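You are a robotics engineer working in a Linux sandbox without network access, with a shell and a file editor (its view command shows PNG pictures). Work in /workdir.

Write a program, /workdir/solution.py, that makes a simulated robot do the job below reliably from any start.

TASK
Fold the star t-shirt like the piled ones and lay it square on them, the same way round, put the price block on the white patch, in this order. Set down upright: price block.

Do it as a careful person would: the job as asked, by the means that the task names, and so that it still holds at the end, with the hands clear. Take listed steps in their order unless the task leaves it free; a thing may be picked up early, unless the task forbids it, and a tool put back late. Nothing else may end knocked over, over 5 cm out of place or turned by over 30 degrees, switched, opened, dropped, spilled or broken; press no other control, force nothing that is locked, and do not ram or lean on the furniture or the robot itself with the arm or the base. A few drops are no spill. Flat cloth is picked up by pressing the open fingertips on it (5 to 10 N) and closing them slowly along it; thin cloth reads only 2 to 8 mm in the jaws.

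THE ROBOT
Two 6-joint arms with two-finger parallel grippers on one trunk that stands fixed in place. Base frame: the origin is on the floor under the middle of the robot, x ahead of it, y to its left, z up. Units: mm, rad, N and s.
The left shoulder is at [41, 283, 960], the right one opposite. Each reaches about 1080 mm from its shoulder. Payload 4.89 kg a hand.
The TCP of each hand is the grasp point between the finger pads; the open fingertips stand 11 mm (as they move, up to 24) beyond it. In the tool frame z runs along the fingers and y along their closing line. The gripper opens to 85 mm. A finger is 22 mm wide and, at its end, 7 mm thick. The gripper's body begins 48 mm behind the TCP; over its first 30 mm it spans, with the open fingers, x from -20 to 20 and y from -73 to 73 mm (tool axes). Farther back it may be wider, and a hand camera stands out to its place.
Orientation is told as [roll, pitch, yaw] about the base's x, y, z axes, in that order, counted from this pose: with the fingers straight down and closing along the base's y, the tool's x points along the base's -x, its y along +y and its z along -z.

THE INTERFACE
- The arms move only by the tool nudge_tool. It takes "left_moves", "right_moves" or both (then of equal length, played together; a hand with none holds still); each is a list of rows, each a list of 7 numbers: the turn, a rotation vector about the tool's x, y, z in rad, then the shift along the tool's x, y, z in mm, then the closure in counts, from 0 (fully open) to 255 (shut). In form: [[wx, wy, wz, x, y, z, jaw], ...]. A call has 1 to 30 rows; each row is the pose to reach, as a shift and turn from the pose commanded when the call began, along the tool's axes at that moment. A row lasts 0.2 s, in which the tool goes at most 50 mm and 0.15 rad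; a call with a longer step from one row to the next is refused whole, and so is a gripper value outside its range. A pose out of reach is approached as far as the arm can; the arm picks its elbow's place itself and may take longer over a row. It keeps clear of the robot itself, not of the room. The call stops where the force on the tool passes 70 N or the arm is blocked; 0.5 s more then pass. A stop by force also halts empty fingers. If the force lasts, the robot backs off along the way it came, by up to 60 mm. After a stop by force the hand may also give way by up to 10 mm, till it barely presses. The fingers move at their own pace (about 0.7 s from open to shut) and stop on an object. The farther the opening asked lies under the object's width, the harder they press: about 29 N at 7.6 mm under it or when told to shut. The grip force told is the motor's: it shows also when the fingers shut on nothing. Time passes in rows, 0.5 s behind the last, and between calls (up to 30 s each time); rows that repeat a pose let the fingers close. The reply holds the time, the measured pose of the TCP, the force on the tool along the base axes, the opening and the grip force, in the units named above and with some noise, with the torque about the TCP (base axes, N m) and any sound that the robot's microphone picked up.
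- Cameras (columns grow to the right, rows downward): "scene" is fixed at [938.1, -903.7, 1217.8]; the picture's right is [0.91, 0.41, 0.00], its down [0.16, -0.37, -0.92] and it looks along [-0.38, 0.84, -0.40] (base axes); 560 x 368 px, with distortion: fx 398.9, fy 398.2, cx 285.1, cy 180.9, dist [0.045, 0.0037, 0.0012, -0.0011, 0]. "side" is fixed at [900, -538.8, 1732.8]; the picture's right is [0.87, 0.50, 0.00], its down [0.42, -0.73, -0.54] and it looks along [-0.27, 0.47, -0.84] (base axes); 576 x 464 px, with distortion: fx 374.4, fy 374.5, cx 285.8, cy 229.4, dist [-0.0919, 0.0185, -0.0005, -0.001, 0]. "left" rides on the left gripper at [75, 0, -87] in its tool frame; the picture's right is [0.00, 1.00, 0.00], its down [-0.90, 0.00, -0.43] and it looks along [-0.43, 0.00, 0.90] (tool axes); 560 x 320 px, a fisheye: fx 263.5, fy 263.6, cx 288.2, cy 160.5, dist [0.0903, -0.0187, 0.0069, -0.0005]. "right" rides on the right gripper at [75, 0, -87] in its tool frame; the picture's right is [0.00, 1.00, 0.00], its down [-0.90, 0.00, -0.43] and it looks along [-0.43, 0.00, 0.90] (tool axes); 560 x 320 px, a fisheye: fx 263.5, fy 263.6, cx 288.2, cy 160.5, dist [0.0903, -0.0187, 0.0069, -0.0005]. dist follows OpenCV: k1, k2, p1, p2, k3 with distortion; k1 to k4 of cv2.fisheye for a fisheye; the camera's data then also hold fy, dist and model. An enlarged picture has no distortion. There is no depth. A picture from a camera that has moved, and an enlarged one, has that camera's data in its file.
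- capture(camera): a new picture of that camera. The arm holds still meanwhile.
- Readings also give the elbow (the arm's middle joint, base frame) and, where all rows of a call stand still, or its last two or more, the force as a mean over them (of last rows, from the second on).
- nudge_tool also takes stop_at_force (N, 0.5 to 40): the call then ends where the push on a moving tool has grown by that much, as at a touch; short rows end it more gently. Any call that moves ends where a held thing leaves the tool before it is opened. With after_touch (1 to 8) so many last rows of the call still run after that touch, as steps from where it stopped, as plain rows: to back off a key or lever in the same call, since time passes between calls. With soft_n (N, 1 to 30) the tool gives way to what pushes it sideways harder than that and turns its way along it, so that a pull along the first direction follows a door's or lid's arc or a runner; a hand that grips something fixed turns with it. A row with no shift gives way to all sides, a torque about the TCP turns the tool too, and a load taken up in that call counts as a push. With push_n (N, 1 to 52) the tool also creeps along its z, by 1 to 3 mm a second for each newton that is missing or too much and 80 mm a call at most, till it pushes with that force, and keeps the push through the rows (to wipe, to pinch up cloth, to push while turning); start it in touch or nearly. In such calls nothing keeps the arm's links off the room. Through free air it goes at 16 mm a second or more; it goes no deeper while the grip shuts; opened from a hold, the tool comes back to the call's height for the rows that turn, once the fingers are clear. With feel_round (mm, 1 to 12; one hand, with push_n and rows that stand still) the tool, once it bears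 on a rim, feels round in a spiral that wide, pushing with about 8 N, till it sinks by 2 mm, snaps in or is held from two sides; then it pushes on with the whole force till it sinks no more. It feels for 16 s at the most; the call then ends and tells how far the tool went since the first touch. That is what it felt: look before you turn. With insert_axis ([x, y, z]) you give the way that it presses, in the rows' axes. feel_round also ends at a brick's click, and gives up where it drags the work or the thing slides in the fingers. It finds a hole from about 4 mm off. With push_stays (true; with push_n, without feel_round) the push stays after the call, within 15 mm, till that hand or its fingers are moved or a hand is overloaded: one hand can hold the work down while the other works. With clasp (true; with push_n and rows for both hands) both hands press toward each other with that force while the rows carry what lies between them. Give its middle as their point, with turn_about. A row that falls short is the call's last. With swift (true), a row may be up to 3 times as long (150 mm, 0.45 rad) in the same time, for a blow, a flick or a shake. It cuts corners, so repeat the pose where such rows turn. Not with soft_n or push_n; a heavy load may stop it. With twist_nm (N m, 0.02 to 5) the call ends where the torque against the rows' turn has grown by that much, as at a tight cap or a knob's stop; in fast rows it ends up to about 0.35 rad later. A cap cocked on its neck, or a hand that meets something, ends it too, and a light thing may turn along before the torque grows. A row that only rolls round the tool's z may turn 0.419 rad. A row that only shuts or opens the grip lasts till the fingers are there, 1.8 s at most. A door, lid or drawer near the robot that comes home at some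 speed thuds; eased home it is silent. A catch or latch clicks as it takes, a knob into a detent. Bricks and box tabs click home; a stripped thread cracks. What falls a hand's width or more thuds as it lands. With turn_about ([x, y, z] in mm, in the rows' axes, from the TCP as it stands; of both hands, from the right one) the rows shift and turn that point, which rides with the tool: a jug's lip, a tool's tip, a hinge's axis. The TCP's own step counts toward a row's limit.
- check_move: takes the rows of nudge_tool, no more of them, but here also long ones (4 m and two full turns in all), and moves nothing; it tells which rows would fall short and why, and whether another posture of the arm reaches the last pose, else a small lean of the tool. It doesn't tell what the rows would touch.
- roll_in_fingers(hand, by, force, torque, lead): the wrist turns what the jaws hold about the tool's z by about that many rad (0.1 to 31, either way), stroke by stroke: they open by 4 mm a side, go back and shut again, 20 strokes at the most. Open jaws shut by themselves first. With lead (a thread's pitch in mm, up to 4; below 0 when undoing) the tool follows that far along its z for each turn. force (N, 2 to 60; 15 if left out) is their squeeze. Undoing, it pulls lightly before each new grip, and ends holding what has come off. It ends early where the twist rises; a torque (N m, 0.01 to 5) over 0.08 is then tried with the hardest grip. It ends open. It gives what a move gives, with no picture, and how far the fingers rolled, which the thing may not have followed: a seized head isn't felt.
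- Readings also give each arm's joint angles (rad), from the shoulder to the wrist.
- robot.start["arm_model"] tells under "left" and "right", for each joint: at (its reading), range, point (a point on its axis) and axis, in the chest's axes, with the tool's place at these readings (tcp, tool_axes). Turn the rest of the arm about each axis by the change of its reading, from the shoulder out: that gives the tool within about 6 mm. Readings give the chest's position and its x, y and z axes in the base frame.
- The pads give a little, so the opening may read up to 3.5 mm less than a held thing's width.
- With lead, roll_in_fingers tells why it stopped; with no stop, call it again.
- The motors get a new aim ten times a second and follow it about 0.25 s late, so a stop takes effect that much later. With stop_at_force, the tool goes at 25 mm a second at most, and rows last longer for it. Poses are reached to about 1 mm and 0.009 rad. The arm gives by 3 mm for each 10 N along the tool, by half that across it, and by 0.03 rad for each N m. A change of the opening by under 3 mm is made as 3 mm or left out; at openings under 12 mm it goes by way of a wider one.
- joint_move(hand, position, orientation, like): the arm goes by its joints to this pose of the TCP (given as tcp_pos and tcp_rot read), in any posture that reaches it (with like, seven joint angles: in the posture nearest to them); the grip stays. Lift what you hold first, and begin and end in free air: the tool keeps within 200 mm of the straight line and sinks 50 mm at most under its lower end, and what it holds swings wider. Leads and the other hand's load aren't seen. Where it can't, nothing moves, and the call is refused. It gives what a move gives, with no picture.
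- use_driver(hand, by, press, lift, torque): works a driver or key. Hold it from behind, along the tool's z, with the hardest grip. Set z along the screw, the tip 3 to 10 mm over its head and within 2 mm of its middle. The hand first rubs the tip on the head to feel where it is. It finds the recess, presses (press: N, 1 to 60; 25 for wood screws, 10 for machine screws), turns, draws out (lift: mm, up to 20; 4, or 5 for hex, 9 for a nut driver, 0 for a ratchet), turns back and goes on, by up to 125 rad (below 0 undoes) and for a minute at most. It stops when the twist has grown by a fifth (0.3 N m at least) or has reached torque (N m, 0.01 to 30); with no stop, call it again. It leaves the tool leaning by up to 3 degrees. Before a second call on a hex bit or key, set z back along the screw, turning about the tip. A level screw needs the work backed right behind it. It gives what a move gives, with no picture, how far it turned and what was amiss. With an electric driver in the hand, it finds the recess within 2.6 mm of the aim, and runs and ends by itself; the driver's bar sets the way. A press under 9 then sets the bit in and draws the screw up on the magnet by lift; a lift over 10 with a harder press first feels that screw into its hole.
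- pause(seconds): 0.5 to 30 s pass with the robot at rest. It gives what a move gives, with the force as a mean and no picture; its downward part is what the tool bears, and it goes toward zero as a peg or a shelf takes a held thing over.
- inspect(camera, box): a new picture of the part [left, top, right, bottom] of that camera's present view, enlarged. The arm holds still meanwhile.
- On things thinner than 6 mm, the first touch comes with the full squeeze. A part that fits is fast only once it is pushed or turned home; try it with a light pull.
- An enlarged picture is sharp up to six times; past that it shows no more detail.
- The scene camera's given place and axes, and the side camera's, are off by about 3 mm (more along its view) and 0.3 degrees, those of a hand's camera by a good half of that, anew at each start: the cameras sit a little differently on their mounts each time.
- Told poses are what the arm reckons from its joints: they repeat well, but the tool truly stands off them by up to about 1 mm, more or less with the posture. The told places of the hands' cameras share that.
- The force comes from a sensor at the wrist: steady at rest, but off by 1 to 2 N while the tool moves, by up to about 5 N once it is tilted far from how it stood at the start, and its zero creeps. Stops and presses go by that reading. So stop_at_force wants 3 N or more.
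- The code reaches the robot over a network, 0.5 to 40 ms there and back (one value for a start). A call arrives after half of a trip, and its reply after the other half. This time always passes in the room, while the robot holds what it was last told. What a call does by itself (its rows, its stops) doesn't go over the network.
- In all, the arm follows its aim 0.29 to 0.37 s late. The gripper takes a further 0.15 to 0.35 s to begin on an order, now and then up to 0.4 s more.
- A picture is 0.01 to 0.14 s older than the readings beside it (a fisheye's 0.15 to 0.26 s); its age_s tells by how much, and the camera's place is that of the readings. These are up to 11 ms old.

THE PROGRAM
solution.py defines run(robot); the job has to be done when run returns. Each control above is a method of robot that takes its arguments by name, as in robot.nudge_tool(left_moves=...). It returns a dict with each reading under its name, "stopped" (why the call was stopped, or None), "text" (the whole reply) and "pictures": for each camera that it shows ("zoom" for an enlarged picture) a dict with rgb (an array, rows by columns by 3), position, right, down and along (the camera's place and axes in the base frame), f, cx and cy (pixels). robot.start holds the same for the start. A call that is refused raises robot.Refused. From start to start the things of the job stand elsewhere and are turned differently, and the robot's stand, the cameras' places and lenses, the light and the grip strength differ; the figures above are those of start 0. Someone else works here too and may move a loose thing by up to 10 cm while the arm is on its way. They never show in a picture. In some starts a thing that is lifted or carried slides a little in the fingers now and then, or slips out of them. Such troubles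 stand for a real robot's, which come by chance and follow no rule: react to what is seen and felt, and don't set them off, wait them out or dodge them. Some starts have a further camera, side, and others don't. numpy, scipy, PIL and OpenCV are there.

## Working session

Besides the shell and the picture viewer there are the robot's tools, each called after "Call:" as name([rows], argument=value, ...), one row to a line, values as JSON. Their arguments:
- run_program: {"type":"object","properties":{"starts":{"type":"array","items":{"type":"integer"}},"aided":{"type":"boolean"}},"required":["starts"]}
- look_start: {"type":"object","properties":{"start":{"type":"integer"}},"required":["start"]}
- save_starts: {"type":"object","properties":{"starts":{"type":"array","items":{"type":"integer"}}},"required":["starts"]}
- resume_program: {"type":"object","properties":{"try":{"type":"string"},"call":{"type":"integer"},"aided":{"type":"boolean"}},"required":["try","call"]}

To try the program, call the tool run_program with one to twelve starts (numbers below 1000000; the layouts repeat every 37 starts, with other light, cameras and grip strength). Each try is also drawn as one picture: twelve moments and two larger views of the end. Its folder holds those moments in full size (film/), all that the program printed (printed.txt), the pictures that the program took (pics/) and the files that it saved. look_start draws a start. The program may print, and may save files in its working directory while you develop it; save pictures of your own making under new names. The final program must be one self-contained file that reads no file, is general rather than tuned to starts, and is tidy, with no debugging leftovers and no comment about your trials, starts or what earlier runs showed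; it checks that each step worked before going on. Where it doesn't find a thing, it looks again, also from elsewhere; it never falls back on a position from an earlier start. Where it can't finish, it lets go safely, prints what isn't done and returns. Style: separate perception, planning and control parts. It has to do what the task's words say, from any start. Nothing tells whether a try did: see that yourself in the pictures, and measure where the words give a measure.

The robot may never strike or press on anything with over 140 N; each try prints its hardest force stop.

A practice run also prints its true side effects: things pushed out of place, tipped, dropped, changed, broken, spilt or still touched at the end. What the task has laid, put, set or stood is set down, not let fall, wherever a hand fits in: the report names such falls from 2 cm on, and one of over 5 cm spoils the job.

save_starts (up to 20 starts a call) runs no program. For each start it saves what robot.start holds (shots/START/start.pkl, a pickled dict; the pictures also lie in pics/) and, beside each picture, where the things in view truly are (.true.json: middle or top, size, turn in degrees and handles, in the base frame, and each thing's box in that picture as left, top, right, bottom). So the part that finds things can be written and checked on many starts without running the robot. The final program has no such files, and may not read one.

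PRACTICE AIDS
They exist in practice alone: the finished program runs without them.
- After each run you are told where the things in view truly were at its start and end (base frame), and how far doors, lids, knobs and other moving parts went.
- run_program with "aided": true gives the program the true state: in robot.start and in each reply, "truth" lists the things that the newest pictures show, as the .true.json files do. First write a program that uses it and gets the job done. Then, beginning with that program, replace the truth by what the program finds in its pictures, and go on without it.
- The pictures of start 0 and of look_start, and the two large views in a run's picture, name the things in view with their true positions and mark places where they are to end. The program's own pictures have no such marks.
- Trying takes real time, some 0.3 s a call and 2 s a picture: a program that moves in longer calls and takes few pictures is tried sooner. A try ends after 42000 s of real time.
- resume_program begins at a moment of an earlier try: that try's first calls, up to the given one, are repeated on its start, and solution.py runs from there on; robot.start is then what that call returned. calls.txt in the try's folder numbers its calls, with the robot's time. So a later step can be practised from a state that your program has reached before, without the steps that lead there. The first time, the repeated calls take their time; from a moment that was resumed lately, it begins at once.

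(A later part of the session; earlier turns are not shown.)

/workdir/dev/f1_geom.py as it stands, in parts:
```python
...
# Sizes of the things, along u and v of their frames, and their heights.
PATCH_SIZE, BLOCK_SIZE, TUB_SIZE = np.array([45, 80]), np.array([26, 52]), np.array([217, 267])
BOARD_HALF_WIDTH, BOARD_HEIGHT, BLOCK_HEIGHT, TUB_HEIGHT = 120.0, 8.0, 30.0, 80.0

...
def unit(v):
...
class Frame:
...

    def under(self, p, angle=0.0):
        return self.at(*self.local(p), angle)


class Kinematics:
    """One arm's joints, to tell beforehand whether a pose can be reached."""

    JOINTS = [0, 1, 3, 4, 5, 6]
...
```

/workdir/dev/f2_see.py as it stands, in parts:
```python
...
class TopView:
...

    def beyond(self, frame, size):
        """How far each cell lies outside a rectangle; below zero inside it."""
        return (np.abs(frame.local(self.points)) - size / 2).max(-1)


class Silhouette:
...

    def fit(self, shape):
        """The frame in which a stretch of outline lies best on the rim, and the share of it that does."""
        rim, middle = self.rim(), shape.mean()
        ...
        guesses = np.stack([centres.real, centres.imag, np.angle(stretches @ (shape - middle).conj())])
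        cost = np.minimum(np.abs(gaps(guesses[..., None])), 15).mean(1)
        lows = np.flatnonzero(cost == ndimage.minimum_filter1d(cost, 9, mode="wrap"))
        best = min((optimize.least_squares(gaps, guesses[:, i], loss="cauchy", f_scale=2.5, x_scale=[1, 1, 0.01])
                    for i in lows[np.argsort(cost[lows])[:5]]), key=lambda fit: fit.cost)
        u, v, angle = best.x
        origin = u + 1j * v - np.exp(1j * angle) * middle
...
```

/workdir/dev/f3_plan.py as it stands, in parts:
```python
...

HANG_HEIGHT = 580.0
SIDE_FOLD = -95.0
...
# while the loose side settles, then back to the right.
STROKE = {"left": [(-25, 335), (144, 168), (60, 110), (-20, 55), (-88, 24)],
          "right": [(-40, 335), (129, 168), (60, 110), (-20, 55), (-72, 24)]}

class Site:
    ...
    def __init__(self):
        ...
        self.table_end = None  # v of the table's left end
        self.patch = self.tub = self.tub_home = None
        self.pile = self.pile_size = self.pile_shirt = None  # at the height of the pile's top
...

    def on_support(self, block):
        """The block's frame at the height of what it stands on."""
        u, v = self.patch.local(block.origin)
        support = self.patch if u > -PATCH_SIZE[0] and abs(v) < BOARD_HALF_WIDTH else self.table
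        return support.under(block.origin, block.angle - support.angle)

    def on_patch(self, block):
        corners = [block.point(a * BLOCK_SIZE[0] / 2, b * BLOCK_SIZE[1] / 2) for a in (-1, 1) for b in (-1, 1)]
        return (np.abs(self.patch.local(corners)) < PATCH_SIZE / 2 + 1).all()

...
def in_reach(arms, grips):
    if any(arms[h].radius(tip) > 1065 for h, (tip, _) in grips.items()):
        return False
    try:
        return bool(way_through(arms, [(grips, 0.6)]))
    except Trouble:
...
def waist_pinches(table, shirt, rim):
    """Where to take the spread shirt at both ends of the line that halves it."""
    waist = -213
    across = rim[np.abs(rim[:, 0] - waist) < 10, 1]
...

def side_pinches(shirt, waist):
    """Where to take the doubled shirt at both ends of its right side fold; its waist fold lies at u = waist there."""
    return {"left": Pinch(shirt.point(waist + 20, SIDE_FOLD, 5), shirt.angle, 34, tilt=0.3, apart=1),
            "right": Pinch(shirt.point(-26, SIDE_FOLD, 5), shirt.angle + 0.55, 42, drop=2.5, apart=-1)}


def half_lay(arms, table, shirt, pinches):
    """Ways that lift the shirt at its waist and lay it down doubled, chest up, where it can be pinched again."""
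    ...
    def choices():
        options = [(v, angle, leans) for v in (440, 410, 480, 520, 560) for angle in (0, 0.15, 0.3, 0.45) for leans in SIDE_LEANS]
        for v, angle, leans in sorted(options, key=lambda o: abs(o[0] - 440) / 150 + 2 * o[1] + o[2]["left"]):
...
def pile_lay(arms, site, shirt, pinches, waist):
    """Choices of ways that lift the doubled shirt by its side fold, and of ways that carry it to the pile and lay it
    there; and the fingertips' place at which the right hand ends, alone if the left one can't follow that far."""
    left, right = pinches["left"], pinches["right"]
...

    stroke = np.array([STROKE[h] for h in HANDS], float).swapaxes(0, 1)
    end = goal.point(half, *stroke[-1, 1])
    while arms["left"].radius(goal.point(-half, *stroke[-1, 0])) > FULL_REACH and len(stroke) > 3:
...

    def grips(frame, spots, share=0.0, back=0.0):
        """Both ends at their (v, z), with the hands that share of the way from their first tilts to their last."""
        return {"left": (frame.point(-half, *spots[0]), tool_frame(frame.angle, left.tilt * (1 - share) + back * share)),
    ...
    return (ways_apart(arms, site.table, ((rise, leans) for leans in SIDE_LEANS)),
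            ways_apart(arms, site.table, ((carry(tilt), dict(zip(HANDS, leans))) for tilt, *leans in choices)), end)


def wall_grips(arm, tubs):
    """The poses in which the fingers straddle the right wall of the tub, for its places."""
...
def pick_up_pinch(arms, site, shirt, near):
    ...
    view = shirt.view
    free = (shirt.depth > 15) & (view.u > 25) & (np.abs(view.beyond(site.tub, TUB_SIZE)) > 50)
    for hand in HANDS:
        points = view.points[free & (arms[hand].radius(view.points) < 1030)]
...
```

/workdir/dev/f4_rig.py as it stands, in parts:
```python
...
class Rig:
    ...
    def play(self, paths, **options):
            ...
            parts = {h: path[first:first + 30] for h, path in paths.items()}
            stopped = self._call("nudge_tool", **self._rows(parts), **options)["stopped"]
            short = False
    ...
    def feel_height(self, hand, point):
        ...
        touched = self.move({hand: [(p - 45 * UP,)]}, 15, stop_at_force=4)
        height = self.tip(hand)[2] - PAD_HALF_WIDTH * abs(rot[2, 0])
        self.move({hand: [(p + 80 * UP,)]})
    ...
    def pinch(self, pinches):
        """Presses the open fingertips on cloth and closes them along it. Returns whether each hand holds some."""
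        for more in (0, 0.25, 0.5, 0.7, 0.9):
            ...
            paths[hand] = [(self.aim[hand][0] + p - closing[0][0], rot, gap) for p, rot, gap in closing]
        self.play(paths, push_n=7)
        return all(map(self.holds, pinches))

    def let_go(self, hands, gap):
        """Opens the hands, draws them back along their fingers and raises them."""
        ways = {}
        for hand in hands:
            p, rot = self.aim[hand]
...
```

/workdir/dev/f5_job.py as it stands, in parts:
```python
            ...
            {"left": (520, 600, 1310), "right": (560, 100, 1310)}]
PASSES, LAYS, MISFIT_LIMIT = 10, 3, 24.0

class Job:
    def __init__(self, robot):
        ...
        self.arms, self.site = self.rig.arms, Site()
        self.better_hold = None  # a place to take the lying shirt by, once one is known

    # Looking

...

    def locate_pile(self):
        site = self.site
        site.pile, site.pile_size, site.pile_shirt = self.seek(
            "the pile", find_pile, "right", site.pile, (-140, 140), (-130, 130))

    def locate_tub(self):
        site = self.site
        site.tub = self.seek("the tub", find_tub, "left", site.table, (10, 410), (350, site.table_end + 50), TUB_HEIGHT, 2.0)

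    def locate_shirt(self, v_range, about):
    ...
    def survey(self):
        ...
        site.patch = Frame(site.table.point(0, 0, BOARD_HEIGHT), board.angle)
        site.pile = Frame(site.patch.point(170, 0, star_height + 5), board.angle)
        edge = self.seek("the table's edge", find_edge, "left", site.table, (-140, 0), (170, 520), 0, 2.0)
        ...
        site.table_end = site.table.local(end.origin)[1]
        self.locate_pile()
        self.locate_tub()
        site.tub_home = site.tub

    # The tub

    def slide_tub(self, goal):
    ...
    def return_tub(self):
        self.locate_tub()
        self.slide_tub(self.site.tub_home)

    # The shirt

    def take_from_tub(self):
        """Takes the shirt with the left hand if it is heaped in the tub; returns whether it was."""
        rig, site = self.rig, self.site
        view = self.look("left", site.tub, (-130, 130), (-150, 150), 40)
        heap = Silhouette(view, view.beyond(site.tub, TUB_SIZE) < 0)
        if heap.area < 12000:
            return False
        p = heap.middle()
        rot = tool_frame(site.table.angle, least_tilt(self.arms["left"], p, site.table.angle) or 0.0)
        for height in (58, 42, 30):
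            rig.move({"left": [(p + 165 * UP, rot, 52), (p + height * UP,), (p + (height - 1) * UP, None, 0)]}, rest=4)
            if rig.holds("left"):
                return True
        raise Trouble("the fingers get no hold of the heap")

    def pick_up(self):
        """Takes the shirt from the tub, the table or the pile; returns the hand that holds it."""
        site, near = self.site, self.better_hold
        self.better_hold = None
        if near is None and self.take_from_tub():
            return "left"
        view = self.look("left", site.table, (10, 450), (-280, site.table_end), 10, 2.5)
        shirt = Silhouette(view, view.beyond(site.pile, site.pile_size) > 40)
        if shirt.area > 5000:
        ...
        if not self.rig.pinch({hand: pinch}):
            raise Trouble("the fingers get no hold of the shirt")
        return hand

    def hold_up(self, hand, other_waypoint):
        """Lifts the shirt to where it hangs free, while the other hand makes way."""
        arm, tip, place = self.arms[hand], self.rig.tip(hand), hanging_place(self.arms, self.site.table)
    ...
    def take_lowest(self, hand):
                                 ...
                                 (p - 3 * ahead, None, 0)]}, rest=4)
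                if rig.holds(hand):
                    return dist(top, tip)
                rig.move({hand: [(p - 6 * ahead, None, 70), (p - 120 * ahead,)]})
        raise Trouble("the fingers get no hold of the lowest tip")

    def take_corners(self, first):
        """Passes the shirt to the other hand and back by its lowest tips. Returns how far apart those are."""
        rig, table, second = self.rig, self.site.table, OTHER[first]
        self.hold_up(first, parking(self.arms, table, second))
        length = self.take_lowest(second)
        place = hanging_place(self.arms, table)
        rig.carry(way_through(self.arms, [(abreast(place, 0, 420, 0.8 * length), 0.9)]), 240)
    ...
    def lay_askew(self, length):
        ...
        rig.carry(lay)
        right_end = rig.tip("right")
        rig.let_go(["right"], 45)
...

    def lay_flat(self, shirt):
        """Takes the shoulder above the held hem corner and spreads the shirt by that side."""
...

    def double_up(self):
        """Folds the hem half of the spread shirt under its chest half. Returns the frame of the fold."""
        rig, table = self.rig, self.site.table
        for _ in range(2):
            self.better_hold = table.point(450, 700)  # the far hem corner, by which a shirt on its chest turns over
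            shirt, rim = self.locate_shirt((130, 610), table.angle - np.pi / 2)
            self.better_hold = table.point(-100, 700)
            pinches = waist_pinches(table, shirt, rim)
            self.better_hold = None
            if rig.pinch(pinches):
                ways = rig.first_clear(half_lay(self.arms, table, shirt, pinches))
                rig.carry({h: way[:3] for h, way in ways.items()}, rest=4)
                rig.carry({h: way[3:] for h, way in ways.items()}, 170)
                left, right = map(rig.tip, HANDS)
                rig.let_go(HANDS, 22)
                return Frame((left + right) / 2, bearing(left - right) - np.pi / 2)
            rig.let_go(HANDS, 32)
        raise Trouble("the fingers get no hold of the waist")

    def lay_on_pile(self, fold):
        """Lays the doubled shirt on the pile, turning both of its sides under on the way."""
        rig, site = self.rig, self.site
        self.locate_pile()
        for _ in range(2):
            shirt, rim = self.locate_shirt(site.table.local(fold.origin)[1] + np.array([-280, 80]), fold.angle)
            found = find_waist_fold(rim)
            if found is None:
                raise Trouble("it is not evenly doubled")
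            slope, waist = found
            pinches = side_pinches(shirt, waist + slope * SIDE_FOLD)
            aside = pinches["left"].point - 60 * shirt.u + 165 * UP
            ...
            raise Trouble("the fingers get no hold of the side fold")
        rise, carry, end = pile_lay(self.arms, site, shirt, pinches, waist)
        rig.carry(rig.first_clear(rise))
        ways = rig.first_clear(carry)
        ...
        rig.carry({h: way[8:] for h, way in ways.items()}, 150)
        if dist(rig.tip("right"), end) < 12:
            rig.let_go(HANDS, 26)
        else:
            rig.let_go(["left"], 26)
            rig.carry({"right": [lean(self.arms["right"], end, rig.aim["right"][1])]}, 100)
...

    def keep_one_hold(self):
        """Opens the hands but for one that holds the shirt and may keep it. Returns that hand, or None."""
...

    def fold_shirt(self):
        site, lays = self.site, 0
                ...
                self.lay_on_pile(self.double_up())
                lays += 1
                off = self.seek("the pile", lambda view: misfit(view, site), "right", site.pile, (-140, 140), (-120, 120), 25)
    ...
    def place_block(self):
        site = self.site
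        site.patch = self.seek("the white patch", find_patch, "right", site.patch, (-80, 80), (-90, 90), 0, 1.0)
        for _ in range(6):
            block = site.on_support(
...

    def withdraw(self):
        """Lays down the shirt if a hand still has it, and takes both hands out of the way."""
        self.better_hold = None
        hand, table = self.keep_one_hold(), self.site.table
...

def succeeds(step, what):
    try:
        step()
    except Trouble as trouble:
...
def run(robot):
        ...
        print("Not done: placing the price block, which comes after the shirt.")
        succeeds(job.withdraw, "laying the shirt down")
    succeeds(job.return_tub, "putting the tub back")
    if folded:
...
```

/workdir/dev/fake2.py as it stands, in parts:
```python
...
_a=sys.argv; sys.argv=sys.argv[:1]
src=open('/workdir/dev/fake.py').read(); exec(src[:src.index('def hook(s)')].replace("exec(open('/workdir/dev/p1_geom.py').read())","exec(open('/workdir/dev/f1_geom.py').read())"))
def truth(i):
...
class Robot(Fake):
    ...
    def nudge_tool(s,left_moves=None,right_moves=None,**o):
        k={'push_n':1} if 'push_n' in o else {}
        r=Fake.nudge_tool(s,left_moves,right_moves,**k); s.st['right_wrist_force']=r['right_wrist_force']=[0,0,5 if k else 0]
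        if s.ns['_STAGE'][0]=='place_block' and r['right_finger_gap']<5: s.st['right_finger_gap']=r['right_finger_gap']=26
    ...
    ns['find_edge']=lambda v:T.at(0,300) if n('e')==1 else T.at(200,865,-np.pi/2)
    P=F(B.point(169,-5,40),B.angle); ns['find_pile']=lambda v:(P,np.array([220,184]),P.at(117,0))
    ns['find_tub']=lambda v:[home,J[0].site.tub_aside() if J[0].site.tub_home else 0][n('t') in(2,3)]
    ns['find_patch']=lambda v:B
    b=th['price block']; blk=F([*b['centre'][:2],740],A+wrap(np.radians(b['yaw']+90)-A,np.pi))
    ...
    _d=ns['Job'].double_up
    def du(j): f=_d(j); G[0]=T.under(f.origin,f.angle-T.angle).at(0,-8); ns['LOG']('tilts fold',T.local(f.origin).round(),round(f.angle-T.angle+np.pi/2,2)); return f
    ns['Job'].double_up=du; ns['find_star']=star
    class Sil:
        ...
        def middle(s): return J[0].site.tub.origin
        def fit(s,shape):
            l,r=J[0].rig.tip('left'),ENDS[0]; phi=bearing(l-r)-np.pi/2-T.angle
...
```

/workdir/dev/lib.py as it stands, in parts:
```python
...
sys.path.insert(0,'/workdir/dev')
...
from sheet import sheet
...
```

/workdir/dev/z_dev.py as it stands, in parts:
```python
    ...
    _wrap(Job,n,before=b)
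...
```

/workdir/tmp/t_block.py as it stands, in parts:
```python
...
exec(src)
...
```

```bash
cd /workdir/dev; mkdir -p old1; cp f?_*.py z_dev.py old1/; python3 - <<'E'
import re
def sub(f,a,b,n=1):
    s=open(f).read(); assert s.count(a)>=1,(f,a); open(f,'w').write(s.replace(a,b) if n==0 else s.replace(a,b,n))
# geometry
sub('f1_geom.py','''PATCH_SIZE, BLOCK_SIZE, TUB_SIZE = np.array([45, 80]), np.array([26, 52]), np.array([217, 267])
BOARD_HALF_WIDTH, BOARD_HEIGHT, BLOCK_HEIGHT, TUB_HEIGHT = 120.0, 8.0, 30.0, 80.0''',
'''BOARD_SIZE, PATCH_SIZE, BLOCK_SIZE, TUB_SIZE = np.array([[335, 240], [45, 80], [26, 52], [217, 267]])
BOARD_HEIGHT, BLOCK_HEIGHT, TUB_HEIGHT = 8.0, 30.0, 80.0
PATCH_TO_BOARD, PATCH_TO_PILE = 137.0, 170.0''')
sub('f1_geom.py','''    def under(self, p, angle=0.0):
        return self.at(*self.local(p), angle)
''','''    def under(self, p, angle=0.0):
        return self.at(*self.local(p), angle)

    def beyond(self, p, size):
        """How far points lie outside a rectangle of that size about the origin; below zero inside it."""
        return (np.abs(self.local(p)) - size / 2).max(-1)
''')
# perception
sub('f2_see.py','''
    def beyond(self, frame, size):
        """How far each cell lies outside a rectangle; below zero inside it."""
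        return (np.abs(frame.local(self.points)) - size / 2).max(-1)
''','')
sub('f2_see.py','''    def fit(self, shape):
        """The frame in which a stretch of outline lies best on the rim, and the share of it that does."""''',
'''    def fit(self, shape, about):
        """The frame near the bearing about in which a stretch of outline lies best on the rim, and the share that does."""''')
sub('f2_see.py','''        cost = np.minimum(np.abs(gaps(guesses[..., None])), 15).mean(1)
        lows = np.flatnonzero(cost == ndimage.minimum_filter1d(cost, 9, mode="wrap"))
''','''        cost = np.minimum(np.abs(gaps(guesses[..., None])), 15).mean(1)
        swing = np.abs(wrap(self.view.frame.angle + guesses[2] - about))
        cost[swing > max(0.5, swing.min())] = np.inf
        lows = np.flatnonzero(np.isfinite(cost) & (cost == ndimage.minimum_filter1d(cost, 9, mode="wrap")))
''')
# planning
sub('f3_plan.py','HANG_HEIGHT = 580.0','HANG_HEIGHT = 620.0')
sub('f3_plan.py','''STROKE = {"left": [(-25, 335), (144, 168), (60, 110), (-20, 55), (-88, 24)],
          "right": [(-40, 335), (129, 168), (60, 110), (-20, 55), (-72, 24)]}''',
'''STROKE = {"left": [(-12, 335), (158, 168), (60, 110), (-20, 55), (-88, 24)],
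          "right": [(-37, 335), (132, 168), (60, 110), (-20, 55), (-72, 24)]}''')
sub('f3_plan.py','''    def on_support(self, block):
        """The block's frame at the height of what it stands on."""
        u, v = self.patch.local(block.origin)
        support = self.patch if u > -PATCH_SIZE[0] and abs(v) < BOARD_HALF_WIDTH else self.table
''','''    def board(self):
        """The frame on the table under the middle of the board that carries the pile and the patch."""
        return self.table.under(self.patch.point(PATCH_TO_BOARD, 0), self.patch.angle - self.table.angle)

    def board_shift(self):
        """How far the board stands to the left of its place."""
        return self.table.local(self.board().origin - self.board_home + self.table.origin)[1]

    def on_support(self, block):
        """The block's frame at the height of what it stands on."""
        support = self.patch if self.board().beyond(block.origin, BOARD_SIZE) < 0 else self.table
''')
sub('f3_plan.py','''        return (np.abs(self.patch.local(corners)) < PATCH_SIZE / 2 + 1).all()''','''        return self.patch.beyond(corners, PATCH_SIZE).max() < 1''')
sub('f3_plan.py','''        return self.table.local(self.board().origin - self.board_home + self.table.origin)[1]''','''        return (self.board().origin - self.board_home.origin) @ self.table.v''')
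sub('f3_plan.py','self.patch = self.tub = self.tub_home = None','self.patch = self.board_home = self.tub = self.tub_home = None')
sub('f3_plan.py','waist = -213','waist = -216')
sub('f3_plan.py','''def side_pinches(shirt, waist):''','''def side_pinches(shirt, waist, shoulder=-26):''')
sub('f3_plan.py','shirt.point(-26, SIDE_FOLD, 5)','shirt.point(shoulder, SIDE_FOLD, 5)')
sub('f3_plan.py','def half_lay(arms, table, shirt, pinches):','def half_lay(arms, table, shirt, pinches, shift):')
sub('f3_plan.py','''        options = [(v, angle, leans) for v in (440, 410, 480, 520, 560) for angle in (0, 0.15, 0.3, 0.45) for leans in SIDE_LEANS]''',
'''        options = [(v, angle, leans) for v in (440, 410, 480, 520, 560) if v >= 380 + shift
                   for angle in (0, 0.15, 0.3, 0.45) for leans in SIDE_LEANS]''')
sub('f3_plan.py','''    """Choices of ways that lift the doubled shirt by its side fold, and of ways that carry it to the pile and lay it
    there; and the fingertips' place at which the right hand ends, alone if the left one can't follow that far."""''',
'''    """Choices of ways that lift the doubled shirt by its side fold, and of ways that take it onto the pile."""''')
s=open('f3_plan.py').read()
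a=s.index('\n    stroke = np.array([STROKE'); b=s.index('\n    def grips(frame, spots')
s=s[:a]+'    stroke = np.array([STROKE[h] for h in HANDS], float).swapaxes(0, 1)\n'+s[b:]
s=s.replace('for tilt, *leans in choices)), end)','for tilt, *leans in choices)))')
s=s.replace('''def wall_grips(''','''def needed_shift(arm, site):
    """How far to the left of its place the board has to stand for the left arm to reach the stroke's end."""
    corner = site.board_home.point(PATCH_TO_PILE - PATCH_TO_BOARD - 92, STROKE["left"][-1][0] - 5)
    return next((shift for shift in (0, 40, 60, 80) if arm.radius(corner + shift * site.table.v) < 1056), 100)


def board_push(arm, board, distance):
    """The waypoints of shut fingers just off the table, before and after they push the board to the left by that much."""
    side = np.sign(distance)
    rot, touch = tool_frame(board.angle + side * np.pi / 2, 0.2), -side * (BOARD_SIZE[1] / 2 + PAD_HALF_WIDTH)
    tips = [board.point(15, v, 3) for v in (touch - 16 * side, touch + distance)]
    rot = lean(arm, max(tips, key=arm.radius) + 20 * UP, rot)[1]
    return [(tip - rot[:, 2] * tip_reach(0), rot, 0) for tip in tips]


def wall_grips(''')
s=s.replace('''    free = (shirt.depth > 15) & (view.u > 25) & (np.abs(view.beyond(site.tub, TUB_SIZE)) > 50)
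''','''    free = ((shirt.depth > 15) & (view.u > 25) & (np.abs(site.tub.beyond(view.points, TUB_SIZE)) > 50)
            & (site.board().beyond(view.points, BOARD_SIZE) > 45))
''')
open('f3_plan.py','w').write(s)
# control
s=open('f4_rig.py').read()
a=s.index('            stopped = self._call("nudge_tool"'); b=s.index('        return False\n\n    def move')
s=s[:a]+'''            reply = self._call("nudge_tool", **self._rows(parts), **options)
            stopped, short = reply["stopped"], "short" in reply["text"]
            for hand, part in parts.items():
                p, rot, gap = part[-1]
                self.aim[hand] = self.measured(hand) if stopped or short or options else (p, rot)
                self.opening[hand] = min(self.gap(hand), JAW_WIDTH) if stopped and self.gap(hand) > 30 else gap
            if stopped and "stop_at_force" in options:
                return True
            if stopped or any(dist(self.aim[h][0], part[-1][0]) > 45 for h, part in parts.items()):
                raise Trouble(f"a move ended early: {stopped or 'a pose is out of reach'}")
'''+s[b:]
s=s.replace('height = self.tip(hand)[2] - PAD_HALF_WIDTH * abs(rot[2, 0])','height = self.tip(hand)[2] - PAD_HALF_WIDTH * abs(rot[2, 0]) - 1')
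s=s.replace('''"""Presses the open fingertips on cloth and closes them along it. Returns whether each hand holds some."""''',
'''"""Presses the open fingertips on cloth, closes them along it and eases it up. Returns whether each hand has some."""''')
s=s.replace('''        self.play(paths, push_n=7)
        return all(map(self.holds, pinches))
''','''        self.play(paths, push_n=7)
        try:
            self.carry({h: [(self.aim[h][0] + 24 * UP,)] for h in pinches}, 30, rest=1)
        except Trouble:
            return False
        return True
''')
open('f4_rig.py','w').write(s)
# job
f='f5_job.py'
sub(f,'''        self.better_hold = None  # a place to take the lying shirt by, once one is known
''','''        self.hem_corner = None  # a point that is nearest to a hem corner of the lying shirt, if one is known
        self.tip_hand = None  # the hand that last took the shirt by a tip
''')
sub(f,'''    def locate_pile(self):
        site = self.site
        site.pile, site.pile_size, site.pile_shirt = self.seek(
            "the pile", find_pile, "right", site.pile, (-140, 140), (-130, 130))
''','''    def locate_pile(self):
        site = self.site
        site.pile, site.pile_size, site.pile_shirt = self.seek(
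            "the pile", find_pile, "right", site.pile, (-140, 140), (-130, 130))

    def locate_patch(self):
        site = self.site
        site.patch = self.seek("the white patch", find_patch, "right", site.patch, (-80, 80), (-130, 130), 0, 1.0)
''')
sub(f,'site.patch.point(170, 0, star_height + 5)','site.patch.point(PATCH_TO_PILE, 0, star_height + 5)')
sub(f,'''        site.tub_home = site.tub

    # The tub
''','''        site.tub_home, site.board_home = site.tub, site.board()

    # The tub and the board
''')
sub(f,'''        self.slide_tub(self.site.tub_home)
''','''        self.slide_tub(self.site.tub_home)

    def shift_board(self, shift=0):
        """Pushes the board till it stands that far to the left of its place."""
        rig, site = self.rig, self.site
        for _ in range(4):
            distance, before = shift - site.board_shift(), site.board()
            if abs(distance) < 15:
                return
            (p, rot, _), (q, _, _) = board_push(self.arms["right"], before, distance)
            rig.move({"right": [lean(self.arms["right"], p + 120 * UP, rot), (p + 40 * UP, rot)]})
            rig.move({"right": [(p - 6 * UP,)]}, stop_at_force=4)
            level = rig.aim["right"][0][2] + 0.5
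            if level < p[2] + 4:
                rig.move({"right": [(at_height(p, level),), (at_height(q, level),)]}, stop_at_force=20)
            rig.move({"right": [(rig.aim["right"][0] - 15 * unit(q - p) + 3 * UP,)]})
            rig.let_go(["right"], 0)
            self.locate_patch()
            site.pile = Frame(site.pile.origin + site.board().origin - before.origin, site.patch.angle)
        raise Trouble("the board does not go where it should")
''')
sub(f,'view.beyond(site.tub, TUB_SIZE) < 0','site.tub.beyond(view.points, TUB_SIZE) < 0')
sub(f,'''        site, near = self.site, self.better_hold
        self.better_hold = None
''','''        site, near = self.site, self.hem_corner
        self.hem_corner = self.tip_hand = None
''')
sub(f,'view.beyond(site.pile, site.pile_size) > 40','site.board().beyond(view.points, BOARD_SIZE) > 20')
sub(f,'''            raise Trouble("the fingers get no hold of the shirt")
        return hand
''','''            raise Trouble("the fingers get no hold of the shirt")
        if near is not None:
            self.tip_hand = hand
        return hand
''')
sub(f,'''                if rig.holds(hand):
                    return dist(top, tip)
''','''                if rig.holds(hand):
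                    self.tip_hand = hand
                    return dist(top, tip)
''')
sub(f,'''        """Passes the shirt to the other hand and back by its lowest tips. Returns how far apart those are."""
        rig, table, second = self.rig, self.site.table, OTHER[first]
        self.hold_up(first, parking(self.arms, table, second))
        length = self.take_lowest(second)
''','''        """Passes the shirt on by its lowest tips till both hands hold one. Returns how far apart those are."""
        rig, table, second, by_tip = self.rig, self.site.table, OTHER[first], first == self.tip_hand
        self.hold_up(first, parking(self.arms, table, second))
        length = self.take_lowest(second)
        if by_tip:
            return length
''')
s=open(f).read()
a=s.index('        right_end = rig.tip("right")'); b=s.index('    def lay_flat')
s=s[:a]+'''        left, right = map(rig.tip, HANDS)
        line = Frame((left + right) / 2, bearing(left - right) - np.pi / 2)
        rig.let_go(["right"], 45)
        silhouette = self.seek("the shirt", Silhouette, "right", table, (-10, 380), (140, 580), 5)
        shirt, share = silhouette.fit(outline(-ARMPIT, SHOULDER), line.angle - ASKEW)
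        _, mirrored = silhouette.fit(outline(-SHOULDER, ARMPIT), line.angle + ASKEW)
        if mirrored > max(share, 0.75):
            self.hem_corner = right
            raise Trouble("the hem corner was in the right hand")
        if share < 0.75:
            self.hem_corner = line.point(-600, -300 if find_star(silhouette.view, 0) else 300)
            raise Trouble("the hands did not hold opposite corners")
        self.tip_hand = "left"
        return shirt

'''+s[b:]
s=s.replace('''            self.better_hold = table.point(450, 700)  # the far hem corner, by which a shirt on its chest turns over
''','''            self.hem_corner = table.point(450, 850)  # the far one, by which a shirt on its chest turns over
''').replace('self.better_hold = table.point(-100, 700)','self.hem_corner = table.point(-100, 850)')
s=s.replace('''            self.better_hold = None
            if rig.pinch(pinches):
                ways = rig.first_clear(half_lay(self.arms, table, shirt, pinches))''','''            self.hem_corner = self.tip_hand = None
            if rig.pinch(pinches):
                ways = rig.first_clear(half_lay(self.arms, table, shirt, pinches, shift))''')
s=s.replace('def double_up(self):','def double_up(self, shift):').replace('''        for _ in range(2):
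            self.hem_corner''','''        for _ in range(3):
            self.hem_corner''')
s=s.replace('''        self.locate_pile()
        for _ in range(2):
''','''        self.locate_pile()
        for shoulder in (-26, -32, -32, -40):
''').replace('side_pinches(shirt, waist + slope * SIDE_FOLD)','side_pinches(shirt, waist + slope * SIDE_FOLD, shoulder)')
s=s.replace('''            if rig.pinch(pinches):
                break
            rig.let_go(HANDS, 40)''','''            if rig.pinch(pinches) and rig.gap("right") > FOUR_LAYERS:
                break
            rig.let_go(HANDS, 40)''')
s=s.replace('rise, carry, end = pile_lay','rise, carry = pile_lay').replace('rig.carry(rig.first_clear(rise))','rig.carry(rig.first_clear(rise), 170)')
a=s.index('        if dist(rig.tip("right"), end) < 12:'); b=s.index('    def keep_one_hold')
s=s[:a]+'        rig.let_go(HANDS, 26)\n\n'+s[b:]
s=s.replace('self.better_hold','self.hem_corner')
a=s.index('    def fold_shirt'); b=s.index('                lays += 1')
s=s[:a]+'''    def put_down(self):
        """Lays the shirt on the table if a hand still has it."""
        self.hem_corner = None
        hand, table = self.keep_one_hold(), self.site.table
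        if hand:
            self.hold_up(hand, parking(self.arms, table, OTHER[hand]))
            place = hanging_place(self.arms, table).point(0, 100, 40)
            self.rig.move({hand: [lean(self.arms[hand], place, tool_frame(self.arms[hand].outward(place)))]}, 150)
            self.rig.let_go([hand], 60)

    def fold_shirt(self):
        site, lays = self.site, 0
        shift = needed_shift(self.arms["left"], site)
        for _ in range(PASSES):
            try:
                if site.board_shift() > 25:
                    self.put_down()
                    self.shift_board()
                length = self.take_corners(self.keep_one_hold() or self.pick_up())
                self.lay_flat(self.lay_askew(length))
                fold = self.double_up(shift)
                self.shift_board(shift)
                self.lay_on_pile(fold)
'''+s[b:]
s=s.replace('''        site.patch = self.seek("the white patch", find_patch, "right", site.patch, (-80, 80), (-90, 90), 0, 1.0)
        for _ in range(6):''','''        self.locate_patch()
        for _ in range(6):''')
a=s.index('    def withdraw'); b=s.index('\n\ndef succeeds')
s=s[:a]+'''    def withdraw(self):
        self.rig.move({h: [parking(self.arms, self.site.table, h)] for h in HANDS})
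'''+s[b:]
s=s.replace('''        succeeds(job.withdraw, "laying the shirt down")
''','''        succeeds(job.put_down, "laying the shirt down")
    succeeds(job.shift_board, "putting the board back")
''')
s=s.replace('PASSES, LAYS, MISFIT_LIMIT = 10, 3, 24.0','''PASSES, LAYS, MISFIT_LIMIT = 12, 3, 24.0
ASKEW = 2.43  # by how much the shirt lies turned when it is laid down by two opposite corners
FOUR_LAYERS = 3.2  # the least opening with both halves of the doubled shirt in the jaws''')
open(f,'w').write(s)
sub('z_dev.py',"'survey make_room return_tub pick_up","'survey make_room shift_board put_down return_tub pick_up")
sub('fake2.py',"def du(j): f=_d(j);","def du(j,sh): f=_d(j,sh);")
sub('fake2.py',"def fit(s,shape):","def fit(s,shape,about):")
sub('fake2.py',"ns['find_pile']=lambda v:(P,np.array([220,184]),P.at(117,0))","SH=[0]; ns['find_pile']=lambda v:(P.at(0,SH[0]),np.array([220,184]),P.at(117,SH[0]))\n    _bp=ns['board_push']\n    def bp(a,b,d): SH[0]+=d; r=_bp(a,b,d); ns['LOG']('tilts push',round(d),round(float(np.arccos(-r[0][1][2,2])),2)); return r\n    ns['board_push']=bp")
sub('fake2.py',"ns['find_patch']=lambda v:B","ns['find_patch']=lambda v:B.at(0,SH[0])")
sub('fake2.py',"k={'push_n':1} if 'push_n' in o else {}","k={'push_n':1} if 'push_n' in o else {}\n        if o.get('stop_at_force')==4 and s.ns['_STAGE'][0]=='shift_board': pass")
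E
./build.sh f1_geom.py f2_see.py f3_plan.py f4_rig.py f5_job.py z_dev.py x1.py; nproc; cd ..; time (seq 0 36 | xargs -P 4 -n 3 python3 dev/fake2.py | sort -n | sed "s/'left': //g;s/'right': //g" | cut -c1-330)
```

```text
built
2
0 t 10.0 cpu 0 bad 0 [] [] ['Not done: the whole job, as the table is not to be felt.'] 
1 t 10.2 cpu 0 bad 0 [] [] ['Not done: the whole job, as the table is not to be felt.'] 
2 t 10.2 cpu 0 bad 0 [] [] ['Not done: the whole job, as the table is not to be felt.'] 
3 t 9.8 cpu 0 bad 0 [] [] ['Not done: the whole job, as the table is not to be felt.'] 
4 t 10.2 cpu 0 bad 0 [] [] ['Not done: the whole job, as the table is not to be felt.'] 
5 t 10.2 cpu 0 bad 0 [] [] ['Not done: the whole job, as the table is not to be felt.'] 
6 t 9.6 cpu 0 bad 0 [] [] ['Not done: the whole job, as the table is not to be felt.'] 
7 t 10.0 cpu 0 bad 0 [] [] ['Not done: the whole job, as the table is not to be felt.'] 
8 t 11.6 cpu 0 bad 0 [] [] ['Not done: the whole job, as the table is not to be felt.'] 
9 t 10.0 cpu 0 bad 0 [] [] ['Not done: the whole job, as the table is not to be felt.'] 
10 t 9.8 cpu 0 bad 0 [] [] ['Not done: the whole job, as the table is not to be felt.'] 
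11 t 10.0 cpu 0 bad 0 [] [] ['Not done: the whole job, as the table is not to be felt.'] 
12 t 11.2 cpu 0 bad 0 [] [] ['Not done: the whole job, as the table is not to be felt.'] 
13 t 10.2 cpu 0 bad 0 [] [] ['Not done: the whole job, as the table is not to be felt.'] 
14 t 10.2 cpu 0 bad 0 [] [] ['Not done: the whole job, as the table is not to be felt.'] 
15 t 10.2 cpu 0 bad 0 [] [] ['Not done: the whole job, as the table is not to be felt.'] 
16 t 9.8 cpu 0 bad 0 [] [] ['Not done: the whole job, as the table is not to be felt.'] 
17 t 10.2 cpu 0 bad 0 [] [] ['Not done: the whole job, as the table is not to be felt.'] 
18 t 10.4 cpu 0 bad 0 [] [] ['Not done: the whole job, as the table is not to be felt.'] 
19 t 10.4 cpu 0 bad 0 [] [] ['Not done: the whole job, as the table is not to be felt.'] 
20 t 10.2 cpu 0 bad 0 [] [] ['Not done: the whole job, as the table is not to be felt.'] 
21 t 10.0 cpu 0 bad 0 [] [] ['Not done: the whole job, as the table is not to be felt.'] 
22 t 10.2 cpu 0 bad 0 [] [] ['Not done: the whole job, as the table is not to be felt.'] 
23 t 9.8 cpu 0 bad 0 [] [] ['Not done: the whole job, as the table is not to be felt.'] 
24 t 10.0 cpu 0 bad 0 [] [] ['Not done: the whole job, as the table is not to be felt.'] 
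25 t 10.0 cpu 0 bad 0 [] [] ['Not done: the whole job, as the table is not to be felt.'] 
26 t 10.2 cpu 0 bad 0 [] [] ['Not done: the whole job, as the table is not to be felt.'] 
27 t 10.0 cpu 0 bad 0 [] [] ['Not done: the whole job, as the table is not to be felt.'] 
28 t 11.0 cpu 0 bad 0 [] [] ['Not done: the whole job, as the table is not to be felt.'] 
29 t 10.2 cpu 0 bad 0 [] [] ['Not done: the whole job, as the table is not to be felt.'] 
30 t 10.2 cpu 0 bad 0 [] [] ['Not done: the whole job, as the table is not to be felt.'] 
31 t 9.8 cpu 0 bad 0 [] [] ['Not done: the whole job, as the table is not to be felt.'] 
32 t 11.6 cpu 0 bad 0 [] [] ['Not done: the whole job, as the table is not to be felt.'] 
33 t 10.2 cpu 0 bad 0 [] [] ['Not done: the whole job, as the table is not to be felt.'] 
34 t 10.4 cpu 0 bad 0 [] [] ['Not done: the whole job, as the table is not to be felt.'] 
35 t 10.0 cpu 0 bad 0 [] [] ['Not done: the whole job, as the table is not to be felt.'] 
36 t 10.2 cpu 0 bad 0 [] [] ['Not done: the whole job, as the table is not to be felt.'] 
real	0m5.193s
user	0m9.424s
sys	0m0.648s
```

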